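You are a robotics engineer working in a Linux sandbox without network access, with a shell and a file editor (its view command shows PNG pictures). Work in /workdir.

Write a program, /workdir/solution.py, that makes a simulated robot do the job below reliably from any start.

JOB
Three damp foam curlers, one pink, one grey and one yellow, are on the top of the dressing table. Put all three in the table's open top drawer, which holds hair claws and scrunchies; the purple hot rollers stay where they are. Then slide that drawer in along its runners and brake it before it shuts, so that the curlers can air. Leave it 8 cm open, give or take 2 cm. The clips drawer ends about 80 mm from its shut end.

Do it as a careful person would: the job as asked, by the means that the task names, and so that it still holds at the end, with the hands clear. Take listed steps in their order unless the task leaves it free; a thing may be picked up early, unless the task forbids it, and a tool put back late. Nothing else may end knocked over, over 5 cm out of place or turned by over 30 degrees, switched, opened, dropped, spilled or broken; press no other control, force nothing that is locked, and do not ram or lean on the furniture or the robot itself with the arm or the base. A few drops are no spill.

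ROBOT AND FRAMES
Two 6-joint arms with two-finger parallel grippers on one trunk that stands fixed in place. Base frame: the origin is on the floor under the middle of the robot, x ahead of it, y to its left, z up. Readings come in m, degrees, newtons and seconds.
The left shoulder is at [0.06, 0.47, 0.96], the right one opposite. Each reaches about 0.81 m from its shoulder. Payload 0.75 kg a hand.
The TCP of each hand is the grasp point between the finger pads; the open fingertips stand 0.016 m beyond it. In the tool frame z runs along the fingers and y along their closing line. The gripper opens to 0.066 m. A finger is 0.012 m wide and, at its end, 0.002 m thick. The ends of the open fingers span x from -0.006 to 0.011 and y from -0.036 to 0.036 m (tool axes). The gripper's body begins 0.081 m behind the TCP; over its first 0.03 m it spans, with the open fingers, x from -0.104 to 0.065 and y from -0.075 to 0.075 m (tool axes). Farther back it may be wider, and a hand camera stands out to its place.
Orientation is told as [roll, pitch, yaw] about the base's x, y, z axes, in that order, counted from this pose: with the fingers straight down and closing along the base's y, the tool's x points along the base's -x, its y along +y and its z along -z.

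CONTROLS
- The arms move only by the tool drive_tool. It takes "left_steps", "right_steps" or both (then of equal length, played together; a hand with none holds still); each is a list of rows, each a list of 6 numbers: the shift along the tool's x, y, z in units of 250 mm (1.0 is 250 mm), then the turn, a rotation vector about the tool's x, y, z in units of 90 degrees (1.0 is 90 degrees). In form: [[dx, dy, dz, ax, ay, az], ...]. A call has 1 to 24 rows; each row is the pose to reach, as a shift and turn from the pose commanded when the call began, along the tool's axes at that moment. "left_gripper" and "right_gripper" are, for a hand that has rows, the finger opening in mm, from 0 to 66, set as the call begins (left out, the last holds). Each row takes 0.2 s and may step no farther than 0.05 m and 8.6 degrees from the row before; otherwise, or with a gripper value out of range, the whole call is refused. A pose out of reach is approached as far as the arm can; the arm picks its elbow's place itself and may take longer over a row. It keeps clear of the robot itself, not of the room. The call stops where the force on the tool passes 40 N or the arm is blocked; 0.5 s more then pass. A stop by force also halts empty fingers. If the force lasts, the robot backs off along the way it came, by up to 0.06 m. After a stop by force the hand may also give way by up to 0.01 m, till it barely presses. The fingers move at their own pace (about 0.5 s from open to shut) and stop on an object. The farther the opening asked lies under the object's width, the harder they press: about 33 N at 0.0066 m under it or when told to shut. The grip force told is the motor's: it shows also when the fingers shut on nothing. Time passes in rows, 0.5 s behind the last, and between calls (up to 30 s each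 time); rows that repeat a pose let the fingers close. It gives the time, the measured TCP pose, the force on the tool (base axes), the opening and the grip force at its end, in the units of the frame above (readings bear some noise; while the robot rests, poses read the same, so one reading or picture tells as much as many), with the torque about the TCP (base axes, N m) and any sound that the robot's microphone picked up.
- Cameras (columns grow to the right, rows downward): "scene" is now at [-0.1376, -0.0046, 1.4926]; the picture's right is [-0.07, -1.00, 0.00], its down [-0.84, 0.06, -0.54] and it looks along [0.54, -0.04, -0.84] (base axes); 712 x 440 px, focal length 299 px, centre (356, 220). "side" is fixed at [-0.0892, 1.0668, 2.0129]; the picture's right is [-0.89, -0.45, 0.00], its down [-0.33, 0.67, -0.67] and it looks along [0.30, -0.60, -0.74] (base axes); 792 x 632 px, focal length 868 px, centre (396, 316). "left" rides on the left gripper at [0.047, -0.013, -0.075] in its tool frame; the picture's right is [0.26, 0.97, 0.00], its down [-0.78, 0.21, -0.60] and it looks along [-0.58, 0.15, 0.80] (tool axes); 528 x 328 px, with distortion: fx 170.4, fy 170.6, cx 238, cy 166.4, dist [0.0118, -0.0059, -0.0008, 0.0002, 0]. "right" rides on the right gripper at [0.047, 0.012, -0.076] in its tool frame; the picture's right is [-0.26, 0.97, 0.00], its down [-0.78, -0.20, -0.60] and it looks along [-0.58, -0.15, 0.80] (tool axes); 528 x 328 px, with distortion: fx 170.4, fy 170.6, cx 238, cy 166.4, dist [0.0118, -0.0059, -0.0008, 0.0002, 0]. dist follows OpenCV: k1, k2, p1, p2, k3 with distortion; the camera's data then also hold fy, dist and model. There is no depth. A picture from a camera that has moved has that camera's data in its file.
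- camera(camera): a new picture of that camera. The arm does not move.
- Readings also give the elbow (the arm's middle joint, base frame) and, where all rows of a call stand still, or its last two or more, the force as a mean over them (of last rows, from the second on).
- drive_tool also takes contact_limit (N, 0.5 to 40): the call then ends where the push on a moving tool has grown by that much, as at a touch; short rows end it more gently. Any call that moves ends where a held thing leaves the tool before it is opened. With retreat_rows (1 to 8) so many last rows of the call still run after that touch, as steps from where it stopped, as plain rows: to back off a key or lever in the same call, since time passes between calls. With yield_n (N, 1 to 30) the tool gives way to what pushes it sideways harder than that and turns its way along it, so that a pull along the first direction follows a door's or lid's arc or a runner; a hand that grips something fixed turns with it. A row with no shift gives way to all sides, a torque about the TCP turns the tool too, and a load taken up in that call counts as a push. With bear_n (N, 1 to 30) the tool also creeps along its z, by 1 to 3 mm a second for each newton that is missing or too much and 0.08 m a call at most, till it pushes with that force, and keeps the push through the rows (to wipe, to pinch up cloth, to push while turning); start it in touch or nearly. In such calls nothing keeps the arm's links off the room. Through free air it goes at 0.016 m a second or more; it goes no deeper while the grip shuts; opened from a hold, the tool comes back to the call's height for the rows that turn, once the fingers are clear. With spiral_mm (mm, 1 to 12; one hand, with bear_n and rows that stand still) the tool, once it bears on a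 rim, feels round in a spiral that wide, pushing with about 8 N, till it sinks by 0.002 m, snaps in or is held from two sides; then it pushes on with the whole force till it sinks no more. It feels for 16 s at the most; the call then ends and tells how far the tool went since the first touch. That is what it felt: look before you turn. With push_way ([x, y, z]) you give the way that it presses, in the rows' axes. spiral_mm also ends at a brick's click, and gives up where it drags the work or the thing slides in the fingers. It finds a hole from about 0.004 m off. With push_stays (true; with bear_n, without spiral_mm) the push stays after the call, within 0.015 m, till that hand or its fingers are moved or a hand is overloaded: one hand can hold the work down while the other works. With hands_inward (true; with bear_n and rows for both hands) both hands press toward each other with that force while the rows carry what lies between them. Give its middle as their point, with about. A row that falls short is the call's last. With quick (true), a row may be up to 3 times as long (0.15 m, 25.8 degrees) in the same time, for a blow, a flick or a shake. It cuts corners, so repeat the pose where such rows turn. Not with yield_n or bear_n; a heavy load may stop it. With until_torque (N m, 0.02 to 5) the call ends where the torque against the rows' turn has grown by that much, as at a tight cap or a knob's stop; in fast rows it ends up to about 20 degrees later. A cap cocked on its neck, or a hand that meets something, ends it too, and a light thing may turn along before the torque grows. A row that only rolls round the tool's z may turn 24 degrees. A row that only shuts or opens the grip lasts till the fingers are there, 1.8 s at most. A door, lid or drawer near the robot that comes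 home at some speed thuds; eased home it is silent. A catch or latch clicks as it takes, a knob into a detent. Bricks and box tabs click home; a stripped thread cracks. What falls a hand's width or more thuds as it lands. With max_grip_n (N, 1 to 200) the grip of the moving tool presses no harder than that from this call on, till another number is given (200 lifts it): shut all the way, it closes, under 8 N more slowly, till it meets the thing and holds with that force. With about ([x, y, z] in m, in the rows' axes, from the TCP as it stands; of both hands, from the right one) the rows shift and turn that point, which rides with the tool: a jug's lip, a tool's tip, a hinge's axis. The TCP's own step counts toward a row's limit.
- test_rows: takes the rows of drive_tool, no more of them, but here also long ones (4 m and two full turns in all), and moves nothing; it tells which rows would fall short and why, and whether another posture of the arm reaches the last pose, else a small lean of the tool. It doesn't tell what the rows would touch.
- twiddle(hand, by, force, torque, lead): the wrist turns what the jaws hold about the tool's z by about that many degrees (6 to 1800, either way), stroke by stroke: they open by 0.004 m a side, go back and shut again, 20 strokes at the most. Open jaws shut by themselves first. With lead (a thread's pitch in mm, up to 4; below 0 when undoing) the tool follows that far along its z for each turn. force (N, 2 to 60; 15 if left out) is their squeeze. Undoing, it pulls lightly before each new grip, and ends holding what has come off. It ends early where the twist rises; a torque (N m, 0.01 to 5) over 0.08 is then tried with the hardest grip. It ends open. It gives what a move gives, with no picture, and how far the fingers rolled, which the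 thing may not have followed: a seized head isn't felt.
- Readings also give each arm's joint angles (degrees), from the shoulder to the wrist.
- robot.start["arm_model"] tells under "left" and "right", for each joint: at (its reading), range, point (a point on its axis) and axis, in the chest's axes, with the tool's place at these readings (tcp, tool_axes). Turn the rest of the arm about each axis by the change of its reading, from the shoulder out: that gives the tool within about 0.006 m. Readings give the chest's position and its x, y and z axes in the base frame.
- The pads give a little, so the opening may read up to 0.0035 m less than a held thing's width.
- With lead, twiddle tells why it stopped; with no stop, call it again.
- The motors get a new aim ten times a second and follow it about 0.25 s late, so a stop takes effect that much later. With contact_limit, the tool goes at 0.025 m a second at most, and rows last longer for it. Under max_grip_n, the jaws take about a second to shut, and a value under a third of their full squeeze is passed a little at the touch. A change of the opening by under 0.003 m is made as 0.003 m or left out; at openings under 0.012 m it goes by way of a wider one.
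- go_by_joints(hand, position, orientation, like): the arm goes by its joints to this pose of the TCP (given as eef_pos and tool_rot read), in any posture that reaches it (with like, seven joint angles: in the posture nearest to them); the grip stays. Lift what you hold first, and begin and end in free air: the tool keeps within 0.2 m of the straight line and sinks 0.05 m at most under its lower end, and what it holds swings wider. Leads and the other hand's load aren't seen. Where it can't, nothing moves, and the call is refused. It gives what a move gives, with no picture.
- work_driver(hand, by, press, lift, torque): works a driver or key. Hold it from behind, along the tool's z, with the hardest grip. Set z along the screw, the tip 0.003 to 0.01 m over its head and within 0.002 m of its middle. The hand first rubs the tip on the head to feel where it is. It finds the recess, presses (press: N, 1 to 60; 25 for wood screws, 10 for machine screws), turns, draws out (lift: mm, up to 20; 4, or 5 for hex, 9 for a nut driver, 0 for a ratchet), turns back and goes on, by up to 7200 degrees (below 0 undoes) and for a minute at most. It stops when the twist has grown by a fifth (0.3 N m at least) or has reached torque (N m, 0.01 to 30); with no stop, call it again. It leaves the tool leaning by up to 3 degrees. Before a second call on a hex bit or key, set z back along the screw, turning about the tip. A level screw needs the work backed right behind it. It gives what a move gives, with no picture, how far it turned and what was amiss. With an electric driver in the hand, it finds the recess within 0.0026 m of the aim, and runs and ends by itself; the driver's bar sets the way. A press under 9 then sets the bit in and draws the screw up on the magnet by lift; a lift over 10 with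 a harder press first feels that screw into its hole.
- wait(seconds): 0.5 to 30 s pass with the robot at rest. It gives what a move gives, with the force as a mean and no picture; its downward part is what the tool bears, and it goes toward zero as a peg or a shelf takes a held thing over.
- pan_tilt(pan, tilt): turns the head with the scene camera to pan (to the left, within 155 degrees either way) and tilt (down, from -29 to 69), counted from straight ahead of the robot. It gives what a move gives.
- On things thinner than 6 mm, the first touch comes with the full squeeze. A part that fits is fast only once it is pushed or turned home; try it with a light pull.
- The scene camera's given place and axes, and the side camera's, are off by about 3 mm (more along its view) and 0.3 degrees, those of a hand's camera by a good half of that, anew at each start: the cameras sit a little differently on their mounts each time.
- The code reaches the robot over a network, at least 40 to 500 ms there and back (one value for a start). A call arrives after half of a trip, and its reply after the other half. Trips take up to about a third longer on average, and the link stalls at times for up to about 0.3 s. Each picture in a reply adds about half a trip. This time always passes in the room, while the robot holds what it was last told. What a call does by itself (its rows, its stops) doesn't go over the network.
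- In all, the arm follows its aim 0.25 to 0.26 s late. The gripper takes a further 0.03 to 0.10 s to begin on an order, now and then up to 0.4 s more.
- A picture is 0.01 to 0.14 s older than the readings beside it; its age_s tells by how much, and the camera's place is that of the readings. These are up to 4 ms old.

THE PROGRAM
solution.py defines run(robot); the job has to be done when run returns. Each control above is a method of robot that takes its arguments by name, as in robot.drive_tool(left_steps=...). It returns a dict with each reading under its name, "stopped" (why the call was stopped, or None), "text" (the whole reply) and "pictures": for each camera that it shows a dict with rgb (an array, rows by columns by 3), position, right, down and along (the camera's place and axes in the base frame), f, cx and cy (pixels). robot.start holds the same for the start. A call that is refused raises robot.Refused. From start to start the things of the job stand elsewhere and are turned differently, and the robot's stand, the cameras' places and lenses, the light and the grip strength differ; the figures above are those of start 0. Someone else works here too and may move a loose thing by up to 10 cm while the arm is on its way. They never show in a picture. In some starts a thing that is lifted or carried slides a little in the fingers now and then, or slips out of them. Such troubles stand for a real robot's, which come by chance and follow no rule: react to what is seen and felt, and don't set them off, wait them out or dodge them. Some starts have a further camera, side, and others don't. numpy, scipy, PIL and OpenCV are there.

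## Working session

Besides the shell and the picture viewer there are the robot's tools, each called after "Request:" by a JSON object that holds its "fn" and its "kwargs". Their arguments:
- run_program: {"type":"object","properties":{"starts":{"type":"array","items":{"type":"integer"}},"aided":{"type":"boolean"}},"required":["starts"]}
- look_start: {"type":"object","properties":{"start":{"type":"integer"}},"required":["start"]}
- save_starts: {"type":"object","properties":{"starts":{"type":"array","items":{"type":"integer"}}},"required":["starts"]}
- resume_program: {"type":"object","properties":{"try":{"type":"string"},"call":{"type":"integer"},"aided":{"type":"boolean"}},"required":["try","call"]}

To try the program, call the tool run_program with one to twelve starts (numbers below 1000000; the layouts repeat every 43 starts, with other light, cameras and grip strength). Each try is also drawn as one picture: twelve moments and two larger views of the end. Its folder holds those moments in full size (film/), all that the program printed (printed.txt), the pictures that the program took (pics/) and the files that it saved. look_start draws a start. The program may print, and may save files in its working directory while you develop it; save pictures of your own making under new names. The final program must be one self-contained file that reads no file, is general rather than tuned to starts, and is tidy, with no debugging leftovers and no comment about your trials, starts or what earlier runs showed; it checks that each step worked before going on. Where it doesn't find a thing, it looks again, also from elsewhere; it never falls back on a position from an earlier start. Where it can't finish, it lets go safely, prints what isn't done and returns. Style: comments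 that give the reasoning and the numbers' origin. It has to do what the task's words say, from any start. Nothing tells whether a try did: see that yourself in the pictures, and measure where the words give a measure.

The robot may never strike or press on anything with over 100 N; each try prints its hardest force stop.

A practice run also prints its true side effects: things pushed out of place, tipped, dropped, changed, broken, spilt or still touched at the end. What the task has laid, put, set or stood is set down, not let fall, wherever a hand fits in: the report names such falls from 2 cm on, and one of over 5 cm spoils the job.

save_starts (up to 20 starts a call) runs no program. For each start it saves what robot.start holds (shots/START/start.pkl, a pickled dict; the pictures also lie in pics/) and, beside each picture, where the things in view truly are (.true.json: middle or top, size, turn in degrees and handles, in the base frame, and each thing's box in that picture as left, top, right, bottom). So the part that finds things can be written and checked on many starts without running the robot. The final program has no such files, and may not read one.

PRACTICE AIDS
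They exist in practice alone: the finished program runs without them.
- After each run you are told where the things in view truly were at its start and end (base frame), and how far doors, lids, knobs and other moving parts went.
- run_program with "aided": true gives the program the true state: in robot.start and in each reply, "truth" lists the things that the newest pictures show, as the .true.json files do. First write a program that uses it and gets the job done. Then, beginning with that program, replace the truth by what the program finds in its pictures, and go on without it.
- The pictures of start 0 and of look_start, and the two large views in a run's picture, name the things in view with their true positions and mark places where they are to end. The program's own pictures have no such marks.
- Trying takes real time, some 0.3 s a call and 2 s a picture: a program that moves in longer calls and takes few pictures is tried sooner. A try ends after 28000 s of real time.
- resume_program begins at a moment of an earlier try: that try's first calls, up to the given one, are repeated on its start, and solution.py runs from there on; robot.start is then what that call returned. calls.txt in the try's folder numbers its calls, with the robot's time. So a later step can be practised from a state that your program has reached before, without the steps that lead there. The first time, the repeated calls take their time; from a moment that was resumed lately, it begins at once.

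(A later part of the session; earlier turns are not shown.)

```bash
        wood, pale = (cv2.blur(image, (2 * half + 1, 3)) for image in (wood, pale))
        near = np.roll(pale, 2, 0) * np.roll(wood, -2, 0)
        far = np.roll(pale, -2, 0) * np.roll(wood, 2, 0)
        total = np.cumsum(wood * end, 0)
        for gap in range(12, 60):  # from 0.07 m to the end of the runners
            score = np.sqrt(abs(near[:-gap] * far[gap:])) * (total[gap:] - total[:-gap]) / gap
            if score.max() > best_score:
                i, j = np.unravel_index(score.argmax(), score.shape)
                x, y, _ = frame.to_base([steps[i + gap], steps[j], 0])
                best_score, best = score.max(), Table(x, y, heading, gap * cell + SETBACK)
    return best


def find_table(view):
    """The table's frame and the drawer's opening, fitted to the top's edge, the drawer's
    front and its right wall; None if they do not show."""
    table = rough_table(view)
    if table is None:
        return None
    along = np.linspace(-0.18, 0.18, 37)
    for reach in (0.024, 0.012):
        wall = grid(np.linspace(0.055 - table.gap, 0.01, 15), [-WALL_HALF], [WALL_Z])
        edges = [  # points, the way across the edge, the image, whether it moves with the drawer
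            (grid([0], along, [LIP_Z]), (1, 0), view.blue, 0),
            (grid([-table.gap], along, [FRONT_Z]), (-1, 0), view.blue, 1),
            (wall, (0, 1), view.wood(), 0)]
        rows, offsets = [], []
        for points, (du, dv), image, moves in edges:
            points = points.reshape(-1, 3)
            offset, rise = edge_offsets(view, image, table.to_base(points),
                                        du * table.inward + dv * table.leftward, reach)
            clear = rise > 0.12
            if clear.mean() < 0.5:
                return None
            rows += [(du, dv, dv * u - du * v, moves) for u, v, _ in points[clear]]
            offsets += list(offset[clear])
        fit = least_squares(lambda x, a, b: a @ x - b, np.zeros(4), loss="soft_l1",
                            f_scale=0.001, args=(np.array(rows), np.array(offsets)))
        x, y, _ = table.to_base([*fit.x[:2], 0])
        table = Table(x, y, table.heading + np.degrees(fit.x[2]), table.opening + fit.x[3])
    return table if np.mean(abs(fit.fun) < 0.003) > 0.7 else None  # 0.003 m is one pixel


def find_opening(view, table):
    """The opening of a drawer that was last seen as in `table` and may have gone in by
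    some centimetres since; None if its front is hidden."""
    along = np.linspace(-0.19, 0.19, 39)
    edges = []
    for u, z, way, reach in ((0.0, LIP_Z, 1, 0.02), (0.025 - table.gap, FRONT_Z, -1, 0.04)):
        points = table.to_base(grid([u], along, [z]).reshape(-1, 3))
        offset, rise = edge_offsets(view, view.blue, points, way * table.inward, reach)
        # The hand hides a part and adds edges of its own: go by the largest group in line.
        in_line = (abs(offset[:, None] - offset) < 0.003) & (rise > 0.12)
        group = in_line[in_line.sum(1).argmax()]
        if group.mean() < 0.35:
            return None
        edges.append(u + way * np.median(offset[group]))
    return edges[0] - edges[1] + SETBACK


def patches(view, colour):
    """The connected patches of a curler's colour, with the tube's dark hole filled."""
    square = np.ones((3, 3))
    mask = cv2.morphologyEx(np.uint8(view.foam(colour)), cv2.MORPH_CLOSE, square)
    mask = cv2.morphologyEx(np.uint8(binary_fill_holes(mask)), cv2.MORPH_OPEN, square)
    count, labels, stats, _ = cv2.connectedComponentsWithStats(mask)
    return [labels == k for k in range(1, count) if stats[k, cv2.CC_STAT_AREA] >= 30]


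def outside_by(outline, points):
    """Signed distances (pixels) of points from a convex outline."""
    sides = np.roll(outline, -1, 0) - outline
    normals = sides[:, ::-1] * [1, -1] / (np.linalg.norm(sides, axis=1, keepdims=True) + 1e-9)
    return (points @ normals.T - (outline * normals).sum(1)).max(1)


def fit_curler(view, patch, guess, doubt):
    """Move the guess till its outline lies on the patch's border. `doubt` is how far the
    guess may be off: along its x, y and z (m) and about its x and y (degrees)."""
    # Black fingers, the other curlers and the picture's frame may hide a part. A border
    # against them tells little more than that the curler reaches at least so far.
    cover = (view.value < 0.33) & (view.chroma < 0.05)
    for colour in HUES.keys() - {guess.colour}:
        cover |= view.foam(colour) & (view.chroma > 0.12)
    cover[[0, -1]] = cover[:, [0, -1]] = True
    cover &= ~patch
    border = np.vstack([np.argwhere(patch[1:] != patch[:-1]) + [0.5, 0],
                        np.argwhere(patch[:, 1:] != patch[:, :-1]) + [0, 0.5]])
    hidden = binary_dilation(cover, iterations=3)[tuple(np.int32(border).T)]
    weight = np.sqrt(40 / len(border))  # neighbours err together: count 40 free points

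    def moved(x):
        x = x * doubt
        tilt = Rotation.from_rotvec([*x[3:], 0], degrees=True).as_matrix()
        return Curler(guess.colour, guess.centre + guess.frame @ x[:3], guess.frame @ tilt,
                      guess.width)

    def misfit(x, stray):
        # Blur carries the colour about 0.7 pixels past the true outline.
        miss = outside_by(moved(x).outline(view), border[:, ::-1]) - 0.7
        miss = np.where(hidden & (miss < 0), 0.3 * miss, miss)
        return np.append(weight * miss / (1 + (miss / stray) ** 2) ** 0.42, x)

    x = np.zeros(5)
    for stray in (5.0, 1.2):  # pixels from which on a border point loses its say
        x = least_squares(misfit, x, args=(stray,), max_nfev=25, ftol=1e-4).x
    curler = moved(x)
    shape = curler.silhouette(view) & ~cover
    curler.match = (shape & patch).sum() / (shape | patch).sum()
    return curler


def hole_darkness(view, curler):
    """0 to 1: how much darker the middle of the near end is than the rim round it."""
    toward = np.sign(curler.axis @ (view.origin - curler.centre))
    end = curler.centre + curler.axis * toward * LENGTH / 2
    ring = Curler.CIRCLE @ curler.frame[:, :2].T * RADIUS
    hole, rim = (view.sample(view.value, end + ring * share).mean() for share in (0.3, 0.85))
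    return np.clip(1 - hole / max(rim, 0.01), 0, 1)


def find_resting(view, colour, level, region, slack):
    """The curler of that colour that stands or lies on a level, at a place for which
    `region` holds, or None. `slack` is the camera's error in height (m) and in tilt."""
    height, tilt = slack
    best_score, best = 0.0, None
    for patch in patches(view, colour):
        pixel = np.argwhere(patch).mean(0)[::-1]
        centre = view.on_level(pixel, level + LENGTH / 2)
        # A side view has 2 RADIUS LENGTH; an end view or a half hidden one has less, and
        # wide lenses stretch what lies near their edge.
        size = patch.sum() * view.pixel_size(centre) ** 2 / (2 * RADIUS * LENGTH)
        if not (region(centre) and 0.25 < size < 4):
            continue
        fits = [fit_curler(view, patch, Curler(colour, centre, np.eye(3)),
                           (0.03, 0.03, height, tilt, tilt))]
        for heading in (0, 60, 120):
            lying = Curler(colour, view.on_level(pixel, level + RADIUS),
                           frame_about(turn(UP, heading)[:, 0], UP))
            fits.append(fit_curler(view, patch, lying, (0.03, height, 0.03, tilt, 60)))
        for curler in fits:
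            # Standing, or lying along the view, it has much the same outline: the place
            # of the hole decides, and in doubt it still stands.
            score = curler.match + 0.4 * hole_darkness(view, curler) + 0.04 * curler.upright
            if curler.match > 0.65 and score > best_score:
                best_score, best = score, curler
    return best


def find_near(view, guess, doubt):
    """The curler where it shows about as guessed, or None."""
    shape = binary_dilation(guess.silhouette(view), iterations=20)
    least = 0.3 * guess.silhouette(view).sum()
    fits = [fit_curler(view, patch, guess, doubt) for patch in patches(view, guess.colour)
            if patch.sum() > least and (patch & shape).any()]
    return max((fit for fit in fits if fit.match > 0.75), key=lambda fit: fit.match, default=None)


class Clutter:
    """The room that is left by the things which stand on a level, from one view."""

    def __init__(self, view, taken, level):
        self.view, self.level = view, level
        taken = cv2.medianBlur(np.uint8(taken), 3)
        self.pixels = cv2.distanceTransform(1 - taken, cv2.DIST_L2, 5)

    def room(self, points):
        """Things rise from the level, so a point is as free as the freest point that
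        shows on the plumb line under it."""
        line = np.repeat(points[:, None], 5, 1)
        line[..., 2] = np.linspace(self.level, points[:, 2], 5).T
        return (self.view.sample(self.pixels, line, 10) * self.view.pixel_size(line)).max(1)


def top_clutter(view, table, curlers):
    """All on the top that is coloured or dark, but for the curlers, whose shape is known."""
    taken = (view.saturation > 0.14) | (view.value < 0.45)
    taken &= table.from_base(view.all_on_level(TOP_Z))[..., 0] > 0
    for curler in curlers:
        taken &= ~binary_dilation(curler.silhouette(view), iterations=3)
    return Clutter(view, taken, TOP_Z)


def drawer_clutter(view, table):
    """All that shows through the drawer's mouth and is not its wood."""
    u = table.from_base(view.all_on_level(FRONT_Z))[..., 0]
    taken = (abs(view.hue - 35) > 9) | (view.saturation < 0.22) | (view.value < 0.15)
    return Clutter(view, taken & (u > 0.006 - table.gap) & (u < 0), FLOOR_Z)


# -------------------------------------------------------------------- moving

class Arm:
    """One arm, with the curler that it holds (in the tool frame), if any."""

    def __init__(self, robot, readings, side):
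        self.robot, self.readings, self.side = robot, readings, side
        self.shoulder = SHOULDER[side]
        self.outward = np.sign(self.shoulder[1])
        self.held = None

    @property
    def position(self):
        return np.array(self.readings[self.side + "_eef_pos"])

    @property
    def axes(self):
        angles = self.readings[self.side + "_tool_rot"]
        return Rotation.from_euler("xyz", angles, degrees=True).as_matrix() @ aim(0, 0)

    @property
    def opening(self):
        return self.readings[self.side + "_opening"]

    def spare_reach(self, position, axes):
        """How much farther out the wrist could be; negative if the pose is not to be had."""
        wrist = position - HAND * axes[:, 2] - self.shoulder
        span = np.linalg.norm(wrist)
        spare = UPPER_ARM + FOREARM - 0.008 - span  # a straight arm could not correct itself
        if spare < 0 or np.hypot(*wrist[:2]) < 0.06:
            return -1.0
        rise = np.arcsin(wrist[2] / span)
        bend = np.arccos(span / (UPPER_ARM + FOREARM))  # the two links are nearly alike
        forearm = aim(heading_of(wrist), 90 + np.degrees(rise - bend))[:, 2]
        flex = np.degrees(np.arccos(np.clip(forearm @ axes[:, 2], -1, 1)))
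        # The shoulder's range ends with the upper arm 9 degrees above level and the
        # wrist's at 126; near a straight wrist the forearm would spin.
        return spare if np.degrees(rise + bend) > 12 and 15 < flex < 120 else -1.0

    def drive(self, rows, **options):
        self.readings.update(self.robot.drive_tool(**{self.side + "_steps": rows}, **options))
        return self.readings["stopped"]

    def move(self, position, axes=None, step=0.04, touch=None):
        """Go straight to a pose, by `step` a row at most. With `touch` (N) the move may
        end at a contact, and tells whether it did.

        The rows are reckoned from the measured pose but added to the commanded one,
        so the command keeps the lead that the soft joints need."""
        axes = self.axes if axes is None else axes
        shift = (position - self.position) @ self.axes
        twist = Rotation.from_matrix(self.axes.T @ axes).as_rotvec(degrees=True)
        # Easing in and out makes the middle rows 1.3 times as long as the mean.
        count = int(1.3 * max(np.linalg.norm(shift) / step, np.linalg.norm(twist) / 8.3)) + 1
        if count > 24:
            halfway = self.axes @ Rotation.from_rotvec(twist / 2, degrees=True).as_matrix()
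            return (self.move((self.position + position) / 2, halfway, step, touch)
                    or self.move(position, axes, step, touch))
        time = np.arange(1, count + 1) / count
        share = time - 0.3 * np.sin(2 * np.pi * time) / (2 * np.pi)
        rows = np.outer(share, np.append(shift / 0.25, twist / 90)).tolist()
        stopped = self.drive(rows, **({"contact_limit": touch} if touch else {}))
        self.check_hold()
        if stopped and not touch:
            raise Mishap(f"the {self.side} arm was {stopped}")
        return bool(stopped)

    def settle(self, position, axes, tolerance, step=0.04):
        """Move, then feed the remaining error back till the joints' friction gives way."""
        for _ in range(6):
            self.move(position, axes, step)
            if np.all(abs((position - self.position) @ axes) < tolerance):
                break

    def set_fingers(self, opening, rows=1):
        self.drive([[0.0] * 6] * rows, max_grip_n=GRIP_N,
                   **{self.side + "_gripper": round(1000 * opening)})

    def grip(self, curler):
        """Shut the fingers on a curler; its axis is to point to the end that stays free."""
        self.set_fingers(0, rows=8)  # the foam goes on yielding for a second
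        held = curler.into(self.position, self.axes)
        flat = [1, 0, 1]  # the pads bring it into their middle plane
        self.held = Curler(held.colour, held.centre * flat, frame_about(held.axis * flat, TOOL_Y))
        self.check_hold()

    def release(self, opening=WIDE):
        self.held = None
        self.set_fingers(opening)

    def check_hold(self):
        # On a curler the fingers stop about 0.02 m apart; empty, they shut.
        if self.held and self.opening < 0.008:
            colour, self.held = self.held.colour, None
            raise Mishap(f"the {colour} curler is not in the {self.side} hand")

    def load(self):
        """The held curler in the base frame. The pads give by about 0.002 m."""
        return Curler(self.held.colour, self.position + self.axes @ self.held.centre,
                      self.axes @ self.held.frame, self.opening + 0.002)

    def park(self):
        """Draw the hand in, high before its shoulder, where it hides nothing of the work."""
        place = self.shoulder + [0.24, 0.03 * self.outward, 0.17]
        if np.linalg.norm(place - self.position) < 0.03:
            return
        if self.position[2] < TOP_Z + 0.06:  # first up, out of the drawer or from among things
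            self.move(np.append(self.position[:2], max(TOP_Z + 0.07, self.position[2] + 0.05)))
        self.move(place, aim(0, 0))


# ------------------------------------------------------------------ planning

Grasp = namedtuple("Grasp", "arm curler axes opening score")
Berth = namedtuple("Berth", "position axes tilt room score")


def grip_point(curler, axes):
    """The TCP's place for a grip on the half that the curler's axis points away from."""
    return curler.centre - curler.axis * (LENGTH / 2 - GRIP_INSET) - axes @ PAD


def pointing_from(curler, axes):
    """The same curler, with its axis pointing away from a hand that has those axes."""
    flip = 1 if curler.axis @ axes[:, 2] > 0 else -1
    return Curler(curler.colour, curler.centre, curler.frame * [flip, 1, flip], curler.width)


def pick_point(curler, axes):
    """The grip point on the table. The fingertips reach as far past the TCP as a lying
    curler's axis is high, so there they stay 0.006 m short."""
    point = grip_point(pointing_from(curler, axes), axes)
    return point if curler.upright else point - 0.006 * axes[:, 2]


def hand_spheres(position, axes, opening):
    finger = FINGER + [0, opening / 2, 0, 0]
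    spheres = np.vstack([finger, finger * [1, -1, 1, 1], BODY])
    return position + spheres[:, :3] @ axes.T, spheres[:, 3]


def grasp_choices(arm, curler):
    """Tool axes that take the curler by its sides, each with a cost in m of clearance.

    The hand comes from the robot's side and is always raised a little. That keeps its
    bracket from hanging over what stands behind the curlers, and adds to the reach."""
    radial = heading_of(curler.centre - arm.shoulder)
    if curler.upright:
        for swing, pitch in product(range(-45, 46, 15), range(25, 66, 5)):
            yield aim(radial + swing, pitch), 1e-4 * (abs(swing) + abs(pitch - 30))
        return
    for end, skew, pitch, lean in product((1, -1), (0, -15, 15, -30, 30), (20, 32, 45),
                                          (0, -12, 12, -22, 22)):
        heading = heading_of(end * curler.axis) + skew  # the closing pads turn it by the skew
        if np.cos(np.radians(heading - radial)) > -0.2:
            cost = 3e-4 * abs(skew) + 3e-4 * abs(lean) + 1e-4 * abs(pitch - 32)
            yield turn(curler.axis, lean) @ aim(heading, pitch), cost


def hover_point(arm, point, axes):
    """Back along the fingers and up to the carrying height: within reach if `point` is."""
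    hover = np.append((point - 0.08 * axes[:, 2])[:2], CARRY_Z)
    homeward = unit((arm.shoulder - hover) * [1, 1, 0])
    choices = (hover + back * homeward for back in np.arange(0, 0.1, 0.01))
    return next((place for place in choices if arm.spare_reach(place, axes) > 0.01), hover)


def plan_grasp(arm, curler, others, clutter):
    """The grasp within reach that keeps the hand clearest of other things, or None."""
    best = None
    for axes, cost in grasp_choices(arm, curler):
        point = pick_point(curler, axes)
        way_in = [point - back * axes[:, 2] for back in (0, 0.025, 0.05)]
        spare = min(arm.spare_reach(place, axes) for place in way_in)
        if spare < 0:
            continue
        for opening in (WIDE, 0.052):
            centres, radii = map(np.concatenate, zip(*(hand_spheres(place, axes, opening)
                                                       for place in way_in)))
            gaps = [clutter.room(centres)] + [other.distance(centres) for other in others]
            room = (np.min(gaps, 0) - radii).min()
            into_top = min((centres[:, 2] - radii).min() - TOP_Z, 0)
            # 0.02 m covers the errors of camera and arm; more room or reach adds nothing.
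            score = (min(room, 0.02) + into_top + 0.4 * min(spare, 0.02) - cost
                     - 0.2 * (WIDE - opening))
            if best is None or score > best.score:
                best = Grasp(arm, curler, axes, opening, score)
    return best


def plan_berth(arm, holds, table, clutter, stowed):
    """Where and how the arm can set a curler on the drawer's floor, or None. `holds` lists
    the hand's possible tilts, each with the curler as it would lie in the hand.

    The gripper is 0.18 m across its cameras but under 0.14 m along its closing line
    while it holds a curler, so only that line fits across the drawer's mouth."""
    heading = table.heading - 90 * arm.outward
    # The gripper's widest part is 0.135 m above the foot of a held curler.
    u = -table.gap / 2 + 0.135 * np.sin(np.radians(LEAN))
    best = None
    for tilt, held in holds:
        slope = np.degrees(np.arccos(min(abs(aim(0, tilt)[2] @ held.axis), 1)))
        stands = slope < 20
        axes = turn(table.leftward, -LEAN) @ aim(heading, tilt)
        foot = axes @ (held.centre + stands * held.axis * LENGTH / 2)
        foot[2] = (held.rims() @ axes[2]).min()
        for v in np.arange(-0.15, 0.151, 0.005):
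            position = table.to_base([u, v, FLOOR_Z]) - foot
            if min(arm.spare_reach(np.append(position[:2], z), axes)
                   for z in (position[2] - 0.01, TOP_Z + 0.07)) < 0.005:
                continue
            centres, radii = hand_spheres(position, axes, WIDE)
            low = centres[:, 2] - radii < WALL_Z + 0.02
            if (abs(table.from_base(centres[low])[:, 1]) + radii[low]).max() > WALL_HALF - 0.03:
                continue
            length = [0] if stands else [-0.02, 0, 0.02]
            # Flat things near the front show only by their tops, 0.02 m up.
            spots = grid([u], v + np.array(length), [FLOOR_Z]).reshape(-1, 3)
            spots = table.to_base(spots)
            gaps = [clutter.room(spots)] + [other.distance(spots + RADIUS * UP) for other in stowed]
            room = np.min(gaps) - RADIUS
            # Fill the row from the far end, so that the hand never leans over a curler.
            score = (min(room, 0.016) - 4e-4 * min(slope, 90 - slope) - 1e-4 * abs(tilt)
                     - 0.03 * arm.outward * v)
            if best is None or score > best.score:
                best = Berth(position, axes, tilt, room - 1e-3 * min(slope, 90 - slope), score)
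    return best


def upright_hold(tilt):
    """How a hand that is raised by `tilt` holds an upright curler, in the tool frame."""
    frame = turn(TOOL_Y, tilt)
    return Curler(None, PAD + frame[:, 2] * (LENGTH / 2 - GRIP_INSET), frame)


# ------------------------------------------------------------------- the job

class Job:
    HEAD_SLACK = (0.001, 0.3)  # the head camera is too far off to tell height by size
    HAND_SLACK = (0.007, 4.0)  # the arms' stated errors: some millimetres, 2 to 6 degrees

    def __init__(self, robot):
        self.robot = robot
        self.readings = dict(robot.start)
        self.arms = [Arm(robot, self.readings, side) for side in ("left", "right")]
        self.whites = {}
        self.table = self.top = self.floor = None
        self.waiting = {}  # the curlers that are seen on the top, by colour
        self.stowed = {}   # those in the drawer

    # ---- looking

    def look(self, camera):
        """A new view. Each camera's colour cast is taken from the marble once."""
        picture = self.robot.camera(camera=camera)["pictures"][camera]
        view = View(picture, self.whites.get(camera))
        if self.table and camera not in self.whites:
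            white = view.marble_white(self.table)
            if white is not None:
                self.whites[camera] = white
                view.balance(white)
        return view

    def face(self, point):
        """Turn the head camera, which sits about at (-0.13, 0, 1.5), to a point."""
        sight = point - [-0.13, 0.0, 1.5]
        tilt = np.degrees(np.arcsin(-unit(sight)[2]))
        self.robot.pan_tilt(pan=float(heading_of(sight)), tilt=float(min(tilt, 68)))

    def face_work(self):
        self.face(self.table.to_base([0.0, 0.15, TOP_Z]))

    def locate_table(self):
        for arm in self.arms:
            arm.park()
        for y in (0.1, 0.45, -0.3, 0.25, -0.1):
            self.face(np.array([0.5, y, TOP_Z]))
            self.table = find_table(self.look("scene"))
            if self.table:
                self.face_work()
                return
        raise Mishap("the open drawer was not found")

    def on_top(self, point):
        u, v, _ = self.table.from_base(point)
        return -0.015 < u < 0.45 and -0.4 < v < 0.9

    def in_drawer(self, point):
        u, v, _ = self.table.from_base(point)
        return -self.table.gap < u < 0.2 and abs(v) < WALL_HALF

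    def missing(self):
        return [c for c in HUES if c not in self.waiting and c not in self.stowed]

    def survey(self):
        """With the arms out of the way, see what is on the top and in the drawer."""
        for arm in self.arms:
            arm.park()
        view = self.look("scene")
        self.table = find_table(view) or self.table
        self.waiting = {}
        for colour in HUES:
            if colour in self.stowed:
                self.confirm(view, colour)
            elif curler := find_resting(view, colour, TOP_Z, self.on_top, self.HEAD_SLACK):
                self.waiting[colour] = curler
        self.top = top_clutter(view, self.table, self.waiting.values())
        self.floor = drawer_clutter(view, self.table)
        if not self.waiting and self.missing():
            self.search(view)

    def confirm(self, view, colour):
        """Keep a curler on the list of stowed ones only while it shows near its place."""
        place = self.stowed.pop(colour).centre
        curler = find_resting(view, colour, FLOOR_Z,
                              lambda point: np.linalg.norm(point - place) < 0.07, self.HEAD_SLACK)
        if curler:
            self.stowed[colour] = curler

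    def search(self, view):
        """Look for missing curlers on the top and in the drawer from several places."""
        def check(view, slack):
            for colour in self.missing():
                if curler := find_resting(view, colour, TOP_Z, self.on_top, slack):
                    self.waiting[colour] = curler
                elif curler := find_resting(view, colour, FLOOR_Z, self.in_drawer, slack):
                    self.stowed[colour] = curler
            return bool(self.waiting) or not self.missing()

        if check(view, self.HEAD_SLACK):
            return
        for u, v in ((-0.08, 0.0), (0.1, 0.45), (0.1, 0.25), (0.05, -0.1)):
            place = self.table.to_base([u, v, CARRY_Z + 0.05])
            arm = min(self.arms, key=lambda arm: np.linalg.norm(place - arm.shoulder))
            axes = aim(heading_of(place - arm.shoulder), 15)
            arm.move(hover_point(arm, place, axes), axes)
            found = check(self.look(arm.side), (0.015, 4.0))
            arm.park()
            if found:
                return

    # ---- taking a curler from the top

    def choose_grasp(self):
        """The clearest grasp; among equals the nearest, which frees the way to the others."""
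        grasps = []
        for arm, curler in product(self.arms, self.waiting.values()):
            others = [other for other in self.waiting.values() if other is not curler]
            if grasp := plan_grasp(arm, curler, others, self.top):
                grasps.append(grasp)
        if not grasps:
            raise Mishap("no curler on the top is within reach")
        return max(grasps, key=lambda grasp: grasp.score
                   - 0.02 * np.linalg.norm(grasp.curler.centre - grasp.arm.shoulder))

    def approach(self):
        """Hover before a curler. Plan anew if the hand's camera shows that any was moved."""
        for _ in range(4):
            grasp = self.choose_grasp()
            arm = grasp.arm
            self.other(arm).park()
            arm.move(hover_point(arm, pick_point(grasp.curler, grasp.axes), grasp.axes), grasp.axes)
            view = self.look(arm.side)
            changed = False
            for colour, known in list(self.waiting.items()):
                seen = find_resting(view, colour, TOP_Z, self.on_top, self.HAND_SLACK)
                wanted = known is grasp.curler
                if wanted and seen is None:
                    raise Mishap(f"the {colour} curler is no longer where it was seen")
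                if wanted or (seen and seen.match > 0.88):
                    # The two cameras disagree by up to 0.02 m on a curler that has stayed.
                    moved = (np.linalg.norm(seen.centre - known.centre) > 0.025
                             or abs(seen.axis @ known.axis) < 0.95)
                    changed |= moved
                    if wanted or moved:
                        self.waiting[colour] = seen
            curler = self.waiting[grasp.curler.colour]
            if not changed and arm.spare_reach(pick_point(curler, grasp.axes), grasp.axes) >= 0:
                return grasp._replace(curler=curler)
        raise Mishap("the curlers do not stay put")

    def close_in(self, arm, curler, axes, point_on, doubt):
        """Bring the open fingers round a curler by the hand's own camera, and shut them.
        The arm's errors cancel as the curler comes between the pads."""
        # The pads are 0.017 m wide, the fingers have 0.009 m or more to spare on each
        # side, and a grip 0.004 m short still holds.
        tolerance = np.array([0.003, 0.005, 0.004])
        for back in (0.05, 0, 0, 0, 0):
            goal = point_on(curler, axes) - back * axes[:, 2]
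            arm.settle(goal, axes, 1.5 * tolerance if back else 0.7 * tolerance, step=0.02)
            seen = find_near(self.look(arm.side), curler, doubt)
            if seen is None or np.linalg.norm(seen.centre - curler.centre) > 0.025:
                raise Mishap(f"the {curler.colour} curler is not before the {arm.side} hand")
            curler = seen
            miss = abs((point_on(curler, axes) - arm.position) @ axes)
            if np.all(miss < tolerance):
                break
        if np.any(miss > 2 * tolerance):
            raise Mishap(f"the {arm.side} hand does not get round the {curler.colour} curler")
        arm.grip(pointing_from(curler, axes))

    def pick(self):
        """Take a curler and lift it. Returns the arm and its pose at the grip."""
        arm, curler, axes, opening, _ = self.approach()
        hover = hover_point(arm, pick_point(curler, axes), axes)
        if abs(arm.opening - opening) > 0.003:
            arm.release(opening)
        doubt = (0.015, 0.015, 0.007, 4, 4) if curler.upright else (0.015, 0.007, 0.015, 4, 15)
        try:
            self.close_in(arm, curler, axes, pick_point, doubt)
            origin = arm.position, axes
            # Straight up at first; the joints' friction swallows 0.02 m of this.
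            arm.move(arm.position + 0.055 * UP - 0.015 * axes[:, 2], axes, step=0.02)
            arm.move(hover, axes)
        except Mishap:
            if not arm.held:
                arm.release(opening)
                arm.move(hover, axes)
            raise
        return arm, origin

    # ---- passing it to the other hand

    def other(self, arm):
        return self.arms[arm is self.arms[0]]

    def berth(self, arm, holds=None):
        holds = holds or [(tilt, arm.held) for tilt in range(-35, 41, 5)]
        return plan_berth(arm, holds, self.table, self.floor, self.stowed.values())

    def bring_over_drawer(self, arm, position, axes):
        """Carry along the top as far as the drawer, not across the open floor."""
        u, v, _ = self.table.from_base(arm.position)
        if abs(v) > WALL_HALF:
            corner = self.table.to_base([min(u, 0.03), np.sign(v) * (WALL_HALF - 0.03), CARRY_Z])
            for pitch in (35, 45, 55, 65):
                raised = aim(heading_of(corner - arm.shoulder), pitch)
                if arm.spare_reach(corner, raised) > 0:
                    arm.move(corner, raised)
                    break
        arm.move(position, axes)

    def hand_over(self, giver, tilt):
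        """Pass the curler on above the drawer. The giver rolls over so that the free end
        points at the taker, whose fingers close crosswise to the giver's and so cannot
        meet them. The taker grips askew by the tilt that it will need in the drawer."""
        taker, side = self.other(giver), giver.outward
        # Midway between the shoulders, as far as that is well over the drawer.
        line = self.table.to_base(grid([-self.table.gap / 2], np.linspace(-0.08, 0.08, 9), [1.0]))
        place = min(line.reshape(-1, 3), key=lambda point: abs(point[1]))
        slant = np.degrees(np.arctan2(giver.held.axis[0], giver.held.axis[2]))
        # The hands share the slant so that neither wrist comes near to straight. A curler
        # that was taken lying points up from the fingers already and needs no roll.
        pitch = 90 - 0.4 * abs(slant)
        turns = [aim(-90 * side, 45)]
        turns += [aim(-90 * side, pitch, -roll * side) for roll in ((90, 180) if slant > 0 else (0,))]
        self.bring_over_drawer(giver, place, turns[0])
        done = 1
        try:
            for axes in turns[1:]:
                giver.move(place, axes)
                done += 1
            self.take_from(giver, taker, tilt)
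        finally:
            # Back the way it turned: the wrist's roll ends at 175 degrees.
            for axes in reversed(turns[:min(done, len(turns) - 1)]):
                giver.move(place + [0, 0.17 * side, 0.05], axes)
        return taker

    def take_from(self, giver, taker, tilt):
        doubt = (0.015, 0.015, 0.015, 6, 12)
        for tries_left in (2, 1, 0):
            if taker.opening < WIDE - 0.003:
                taker.release()
            curler = giver.load()
            for back in (0.11, 0.09):
                # The camera's side of the hand faces the robot, clear of the table.
                closing = np.cross(curler.axis, [1.0, 0.0, 0.0])
                axes = frame_about(-curler.axis, closing) @ turn(TOOL_Y, -tilt)
                ready = grip_point(pointing_from(curler, axes), axes) - back * axes[:, 2]
                taker.move(ready, axes)
                giver.check_hold()
                curler = find_near(self.look(taker.side), curler, doubt) or curler
            try:
                self.close_in(taker, pointing_from(curler, axes), axes, grip_point, doubt)
                break
            except Mishap:
                taker.release()
                taker.move(ready, axes)
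                giver.check_hold()
                if not tries_left:
                    raise
        away = giver.position - 0.07 * giver.load().axis
        giver.release()
        giver.move(away, step=0.02)
        taker.check_hold()

    # ---- setting it down

    def lower(self, arm, position, axes):
        """Go down till the held curler bears on what lies under it, which it should with
        the TCP at `position`. Returns whether it got there."""
        for _ in range(6):
            touched = arm.move(position - 0.006 * UP, axes, step=0.007, touch=5)
            # Friction that changes its way in a joint feels like a touch, so a touch
            # counts only within the arm's error of the expected height.
            if arm.position[2] - position[2] < (0.006 if touched else -0.002):
                return True
        return arm.position[2] - position[2] < 0.012

    def stow(self, arm):
        """Set the held curler on the drawer's floor and take the hand out."""
        colour = arm.held.colour
        for shift in (0.0, -0.012, 0.012):  # if the hand meets the drawer's mouth, try beside it
            for again in (False, True):
                berth = self.berth(arm)
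                if berth is None:
                    raise Mishap(f"the {arm.side} hand does not reach the drawer's floor")
                position, axes = berth.position + shift * self.table.inward, berth.axes
                above = np.append(position[:2], TOP_Z + 0.07)
                if again:
                    arm.move(above, axes)
                    continue
                self.bring_over_drawer(arm, hover_point(arm, above, axes), axes)
                # It may have slid in the fingers on the way.
                seen = find_near(self.look(arm.side), arm.load(), (0.008, 0.001, 0.012, 2, 10))
                if seen and seen.match > 0.87:
                    arm.held = seen.into(arm.position, arm.axes)
            # Correct the aim while only the fingers are in the mouth, then feel the way.
            arm.settle(np.append(position[:2], FRONT_Z + 0.01), axes, 0.005)
            for _ in range(3):
                if not arm.move(position + 0.03 * UP, axes, step=0.01, touch=12):
                    break
            if arm.position[2] - position[2] < 0.045 and self.lower(arm, position, axes):
                self.stowed[colour] = arm.load()
                arm.release(0.048)  # wider open, the gripper would fill the drawer's mouth
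                arm.move(arm.position + 0.07 * UP, axes, step=0.012)
                arm.move(above, axes)
                return
            arm.move(above, axes, step=0.02)
        raise Mishap("the hand does not get down into the drawer")

    def put_back(self, arm, position, axes):
        """Set a curler that cannot be stowed down where it was taken."""
        hover = hover_point(arm, position, axes)
        arm.move(hover, axes)
        arm.move(position + 0.03 * UP, axes)
        self.lower(arm, position, axes)
        arm.release(0.052)
        arm.move(hover, axes)

    def fetch_one(self):
        arm, origin = self.pick()
        try:
            own = self.berth(arm)
            if own is None or own.room < 0.008:
                holds = [(tilt, upright_hold(tilt)) for tilt in (10, 15, 20, 25)]
                passed = self.berth(self.other(arm), holds)
                if passed and (own is None or passed.room > own.room):
                    self.stow(self.hand_over(arm, passed.tilt))
                    return
            self.stow(arm)
        except Mishap:
            if arm.held:
                self.put_back(arm, *origin)
            raise

    def stow_curlers(self):
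        """Three rounds do it; the others are for curlers that were moved or have slipped."""
        for _ in range(9):
            self.survey()
            if not self.waiting:
                return
            try:
                self.fetch_one()
            except Mishap as mishap:
                print(f"Looking again: {mishap}.")
                if any(arm.held for arm in self.arms):
                    raise
        self.survey()

    # ---- the drawer

    def measure_opening(self):
        for v in (None, -0.15, 0.3):
            if v is not None:
                self.face(self.table.to_base([0.0, v, TOP_Z]))
            opening = find_opening(self.look("scene"), self.table)
            if opening is not None:
                self.table.opening = opening
                return opening
        raise Mishap("the drawer's front does not show")

    def slide_drawer(self):
        """Slide the drawer in with shut fingertips on its front, in ever shorter and slower
        strokes, measuring after each, so that it comes to rest at the wanted opening."""
        table = self.table
        # The fingers taper by 11 degrees: raised by more, they touch with their tips.
        axes = aim(table.heading, 20)
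        z = FRONT_Z - 0.012
        u = -table.gap - FRONT_THICKNESS - 0.035
        travel = table.opening - WANTED_OPENING + 0.035
        choices = [(arm, v) for v in (0, -0.05, 0.05, -0.1, 0.1) for arm in reversed(self.arms)
                   if min(arm.spare_reach(table.to_base(place), axes) for place in
                          ([u, v, TOP_Z + 0.07], [u, v, z], [u + travel, v, z])) > 0.03]
        if not choices:
            raise Mishap("no hand reaches the drawer's front")
        arm, v = choices[0]
        arm.set_fingers(0)
        arm.move(table.to_base([u, v, TOP_Z + 0.07]), axes)
        arm.settle(table.to_base([u, v, FRONT_Z + 0.04]), axes, 0.005)
        arm.settle(table.to_base([u, v, z]), axes, 0.005, step=0.01)
        try:
            for _ in range(25):
                rest = self.measure_opening() - WANTED_OPENING
                if rest < 0.003:
                    break
                stroke = np.clip(0.6 * rest, 0.005, 0.035)
                goal = table.to_base([table.from_base(arm.position)[0] + stroke, v, z])
                arm.move(goal, axes, step=min(0.006, stroke / 2), touch=40)
        finally:
            arm.move(arm.position - 0.045 * table.inward, axes, step=0.015)
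            arm.park()

    def do(self):
        self.locate_table()
        self.stow_curlers()
        if self.waiting:
            raise Mishap("not all curlers could be taken from the top")
        for _ in range(3):
            self.slide_drawer()
            if self.measure_opening() < WANTED_OPENING + OPENING_TOLERANCE / 2:
                break

    def let_go(self):
        """Set down what a hand still holds on whatever is under it, and clear the hands."""
        for arm in self.arms:
            try:
                if arm.held:
                    self.lower(arm, np.append(arm.position[:2], FLOOR_Z + LENGTH), arm.axes)
                    arm.release(0.048)
                arm.park()
            except (Mishap, self.robot.Refused) as mishap:
                print(f"The {arm.side} hand is not clear: {mishap}.")

    def report(self):
        undone = [f"the {colour} curler is not seen in the drawer"
                  for colour in HUES if colour not in self.stowed]
        if self.table is None or abs(self.table.opening - WANTED_OPENING) > OPENING_TOLERANCE:
            undone.append("the drawer does not stand 8 cm open")
        if undone:
            print("Not done: " + "; ".join(undone) + ".")
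        else:
            print(f"Done: the curlers are in the drawer, {1000 * self.table.opening:.0f} mm open.")


def run(robot):
    job = Job(robot)
    try:
        job.do()
    except (Mishap, robot.Refused) as mishap:
        print(f"Giving up: {mishap}.")
        job.let_go()
    job.report()
E
cat > dbg.py <<'E'


# ======== debug wrapper
import pickle, sys, time as _time
np.set_printoptions(precision=1, suppress=True, linewidth=250)
_run = run; _LOG = []; _TXT = []; _S = {}
def _p(*a): _TXT.append(' '.join(str(x) for x in a))
def _who():
    f = sys._getframe(2); n = []
    while f and len(n) < 2:
        if f.f_code.co_name not in ('move', '_move', 'w', '_look'): n.append(f.f_code.co_name)
        f = f.f_back
    return '<'.join(n)
class _R:
    def __init__(s, r): s.r = r
    def __getattr__(s, k): return getattr(s.r, k)
    def camera(s, camera):
        d = s.r.camera(camera=camera); j = _S['job']
        _LOG.append({**{k: v for k, v in j.readings.items() if k not in ('arm_model', 'truth')}, **d, 'white': j.whites.get(camera), 'tag': _who()})
        _S['truth'] = d.get('truth'); _p(f'  [pic {len(_LOG)-1} {camera}]', [t['now'] for t in d.get('truth', []) if t['name'] == 'clips drawer' and 'now' in t and t['now'] != .21] or '')
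        return d
_i = Job.__init__
def _init(s, r): _i(s, r); _S['job'] = s
Job.__init__ = _init
_m = Arm.move
def _move(s, position, axes=None, step=0.04, touch=None):
    a = s.axes if axes is None else axes
    try: return _m(s, position, axes, step, touch)
    finally:
        r = s.readings; t = _S['job'].table
        _p(r['t'], s.side[0], _who(), 'at', np.int32((t.from_base(s.position) if t else s.position) * 1000), 'err', (s.position - position) @ a * 1000, '%.0fdeg' % np.degrees(Rotation.from_matrix(s.axes @ a.T).magnitude()), 'F', np.int32(r[s.side + '_ft_force']), 'op', s.opening, 'q', np.int32(r[s.side + '_joint angles'])[[0, 1, 3, 4, 5, 6]], (r['stopped'] or '')[:110])
Arm.move = _move
_f = Arm.set_fingers
def _sf(s, *a, **k):
    _f(s, *a, **k); r = s.readings; _p(r['t'], s.side[0], 'fingers', a, r['left_opening'], r['right_opening'], r[s.side + '_grip_force'], r['stopped'] or '')
Arm.set_fingers = _sf
_d = Arm.drive
def _drv(s, *a, **k):
    o = _d(s, *a, **k)
    for l in s.readings['text'].split('\n'):
        if 'sound' in l or 'heard' in l or 'thud' in l: _p('   SOUND', l)
    return o
Arm.drive = _drv
def _desc(c):
    if c is None: return None
    j = _S['job']; s = f'{c.colour} {j.table.from_base(c.centre)*1000} tilt {np.degrees(np.arccos(min(1,abs(c.axis[2])))):.0f} m {c.match:.2f}'
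    cam = list(_LOG[-1]['pictures'])[0]
    for a in j.arms:
        if a.side == cam:
            h = pointing_from(c, a.axes).into(a.position, a.axes); s += f' tool {h.centre*1000} {np.degrees(np.arctan2(h.axis[:2], h.axis[2]))}'
    T = [t for t in _S.get('truth') or [] if t['name'] == 'foam curler']
    if T:
        t = min(T, key=lambda t: np.linalg.norm(t['centre'] - c.centre)); s += f" vs true {(c.centre-t['centre'])*1000} tilt {t['tilt']}"
    return s
def _wrap(name, show):
    f = globals()[name]
    def w(*a, **k):
        t0 = _time.time(); o = f(*a, **k); _p('    ', name, show(o, a), '(%.1fs)' % (_time.time() - t0) if _time.time() - t0 > 1 else '')
        if name == 'find_near': _LOG[-1]['guess'] = (a[1].__dict__, a[2])
        return o
    globals()[name] = w
_wrap('find_resting', lambda o, a: _desc(o) or f'{a[1]} {a[2]} None')
_wrap('find_near', lambda o, a: _desc(o))
_wrap('find_table', lambda o, a: o and (o.origin[:2] * 1000, round(float(o.heading), 1), round(float(o.opening), 4)))
_wrap('find_opening', lambda o, a: o and round(o, 4))
_wrap('plan_grasp', lambda o, a: o and f'{o.arm.side} {o.curler.colour} pitch {np.degrees(np.arccos(-o.axes[2,2])):.0f} swing {heading_of(o.axes[:,2])-heading_of(o.curler.centre-o.arm.shoulder):.0f} open {o.opening} score {o.score*1000:.1f}')
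_wrap('plan_berth', lambda o, a: o and f'{a[0].side} {a[2].from_base(o.position)*1000} tilt {o.tilt} room {o.room*1000:.1f}')
def run(robot):
    try: _run(_R(robot))
    finally:
        for d in _LOG:
            for p in d['pictures'].values(): p['rgb'] = cv2.imencode('.png', p['rgb'])[1]
        pickle.dump(_LOG, open('log.pkl', 'wb')); open('trace.txt', 'w').write('\n'.join(_TXT) + '\n')
E
cat > build.sh <<'E'
#!/bin/bash
cd /workdir/dev; if [ "$1" = final ]; then cp core.py ../solution.py; else cat core.py dbg.py $1 > ../solution.py; fi; python3 -m py_compile ../solution.py && echo built
E
chmod +x build.sh; ./build.sh
cat >> common.py <<'E'
def runlog(r):
    f=glob.glob(f'/workdir/runs/{int(r):03d}_*/log.pkl')[0]; L=pickle.load(open(f,'rb'))
    for d in L:
        d['cam'],d['p']=list(d['pictures'].items())[0]
        if d['p']['rgb'].ndim<3: d['p']['rgb']=cv2.imdecode(d['p']['rgb'],1)
    return L
E
cat > t5.py <<'E'
# offline: plans from the start pictures
from common import *
from core import *
import time
np.set_printoptions(precision=0,suppress=True,linewidth=200)
class R: pass
for s in starts():
    d,th=load(s); r=R(); r.start=d; j=Job(r); v=View(d['pictures']['scene']); j.table=t=find_table(v); v.balance(v.marble_white(t)); t0=time.time()
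    C=[np.array(x['centre']) for x in th if x['name']=='foam curler']; out=''
    for col in HUES:
        c=find_resting(v,col,TOP_Z,j.on_top,j.HEAD_SLACK)
        if c: j.waiting[col]=c; out+=' %s%s e%.0f m%.2f'%(col[0],'' if c.upright else 'LYING',min(np.linalg.norm(c.centre-x) for x in C)*1000,c.match)
    t1=time.time(); j.top=top_clutter(v,t,j.waiting.values()); j.floor=drawer_clutter(v,t)
    if j.waiting: g=j.choose_grasp(); out+=' | %s p%.0f s%.0f'%(g.arm.side[0],np.degrees(np.arccos(-g.axes[2,2])),g.score*1000)
    t2=time.time(); a=j.arms[0]; a.held=upright_hold(30)
    for b in (j.berth(a),j.berth(j.arms[1],[(k,upright_hold(k)) for k in (10,15,20,25)])): out+=' | '+('-' if b is None else 'v%.0f t%d r%.0f'%(t.from_base(b.position)[1]*1000,b.tilt,b.room*1000))
    print(s,out,'%.1f %.1f %.1f'%(t1-t0,t2-t1,time.time()-t2) if s<3 else '')
E
python3 t5.py
```

```text
built
0  p e13 m0.77 g e15 m0.80 y e14 m0.91 | l p30 s28 | v42 t40 r-5 | v17 t10 r18 0.3 0.1 0.1
1  p e7 m0.77 g e2 m0.92 y e3 m0.90 | l p30 s25 | v-92 t30 r21 | v-3 t15 r45 0.3 0.1 0.1
2  p e7 m0.74 g e7 m0.88 y e6 m0.89 | l p30 s28 | v32 t40 r-0 | v17 t10 r17 0.4 0.1 0.1
3  p e5 m0.69 g e2 m0.82 y e0 m0.85 | l p30 s26 | - | v17 t10 r19 
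4  p e14 m0.79 g e10 m0.86 y e8 m0.92 | l p25 s27 | - | v17 t10 r18 
5  pLYING e28 m0.85 g e11 m0.78 y e6 m0.88 | l p30 s28 | - | v17 t10 r19 
6  pLYING e29 m0.85 g e8 m0.75 y e8 m0.86 | l p35 s28 | - | v22 t10 r17 
7  pLYING e22 m0.82 y e3 m0.85 | l p46 s15 | v47 t40 r-10 | v17 t10 r18 
8  p e13 m0.78 g e9 m0.86 y e8 m0.92 | l p30 s28 | - | v17 t10 r19 
9  p e5 m0.78 g e3 m0.86 y e4 m0.90 | l p30 s25 | v-27 t30 r54 | v22 t10 r16 
10  p e7 m0.78 g e4 m0.83 y e1 m0.87 | l p30 s28 | v-126 t25 r12 | - 
11  p e13 m0.77 g e2 m0.75 y e6 m0.90 | l p30 s28 | - | v17 t10 r18 
12  p e3 m0.78 g e2 m0.88 y e1 m0.92 | l p30 s28 | v-122 t30 r16 | - 
13  p e14 m0.76 g e12 m0.82 y e9 m0.91 | l p30 s28 | v78 t30 r-6 | v22 t10 r16 
14  p e2 m0.77 g e14 m0.79 y e10 m0.90 | l p30 s26 | v22 t35 r12 | v2 t10 r33 
15  pLYING e23 m0.89 gLYING e22 m0.86 | l p45 s-1 | v72 t35 r-13 | v17 t10 r19 
16  p e10 m0.76 g e11 m0.84 yLYING e28 m0.71 | l p35 s28 | v12 t35 r19 | v22 t10 r17 
17  p e7 m0.71 g e5 m0.80 y e5 m0.83 | l p30 s28 | - | v22 t10 r17 
18  p e6 m0.79 g e4 m0.88 y e3 m0.90 | l p30 s28 | v37 t40 r-2 | v17 t10 r20 
19  p e23 m0.81 g e24 m0.72 y e17 m0.91 | l p30 s26 | v57 t35 r-10 | v22 t10 r17 
20  pLYING e33 m0.85 g e11 m0.83 y e13 m0.85 | l p30 s28 | v37 t40 r-2 | v17 t10 r20 
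21  p e3 m0.78 g e4 m0.76 y e5 m0.93 | l p30 s28 | v-77 t30 r64 | - 
22  p e694 m0.90 gLYING e35 m0.92 y e17 m0.75 | r p35 s2 | v78 t30 r-8 | v22 t10 r17 
23  p e17 m0.72 | l p65 s0 | v27 t40 r10 | v27 t10 r17 
24  p e10 m0.80 g e12 m0.80 y e8 m0.89 | l p30 s20 | v47 t40 r-7 | v17 t10 r19 
25  p e10 m0.79 g e12 m0.84 y e8 m0.93 | l p30 s28 | - | v22 t10 r17 
26  p e3 m0.77 g e1 m0.84 y e1 m0.90 | l p30 s28 | v68 t30 r-8 | v17 t10 r20 
27  p e9 m0.76 g e5 m0.81 y e6 m0.90 | l p25 s24 | - | v17 t10 r19 
28  p e13 m0.81 g e14 m0.93 y e13 m0.95 | l p50 s22 | v22 t35 r10 | v17 t10 r19 
29  p e5 m0.78 g e4 m0.84 y e2 m0.90 | l p30 s28 | v78 t30 r-9 | v17 t10 r19 
30  p e10 m0.78 g e4 m0.88 y e7 m0.87 | l p40 s24 | v-102 t30 r20 | v7 t10 r32 
31  p e5 m0.78 g e3 m0.86 y e2 m0.92 | l p30 s28 | v22 t35 r10 | v17 t10 r19 
32  p e2 m0.74 g e6 m0.79 y e1 m0.86 | l p30 s28 | v-2 t30 r36 | v22 t10 r18 
33  p e20 m0.77 g e20 m0.87 y e18 m0.90 | l p30 s28 | v-126 t25 r14 | - 
34  p e10 m0.70 g e4 m0.82 y e6 m0.86 | l p30 s28 | v47 t40 r-7 | v22 t10 r16 
35  p e2 m0.86 g e3 m0.88 y e2 m0.88 | l p30 s24 | v32 t40 r2 | v17 t10 r19 
36  p e19 m0.80 g e19 m0.82 y e13 m0.88 | l p30 s26 | v42 t40 r-4 | v22 t10 r18 
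37  pLYING e31 m0.85 g e13 m0.78 y e10 m0.87 | l p30 s25 | v32 t40 r1 | v17 t10 r19 
38  p e12 m0.82 g e9 m0.84 y e9 m0.92 | l p30 s28 | - | v17 t10 r19 
39  p e8 m0.86 g e10 m0.81 y e6 m0.91 | l p30 s28 | v-121 t25 r12 | - 
```

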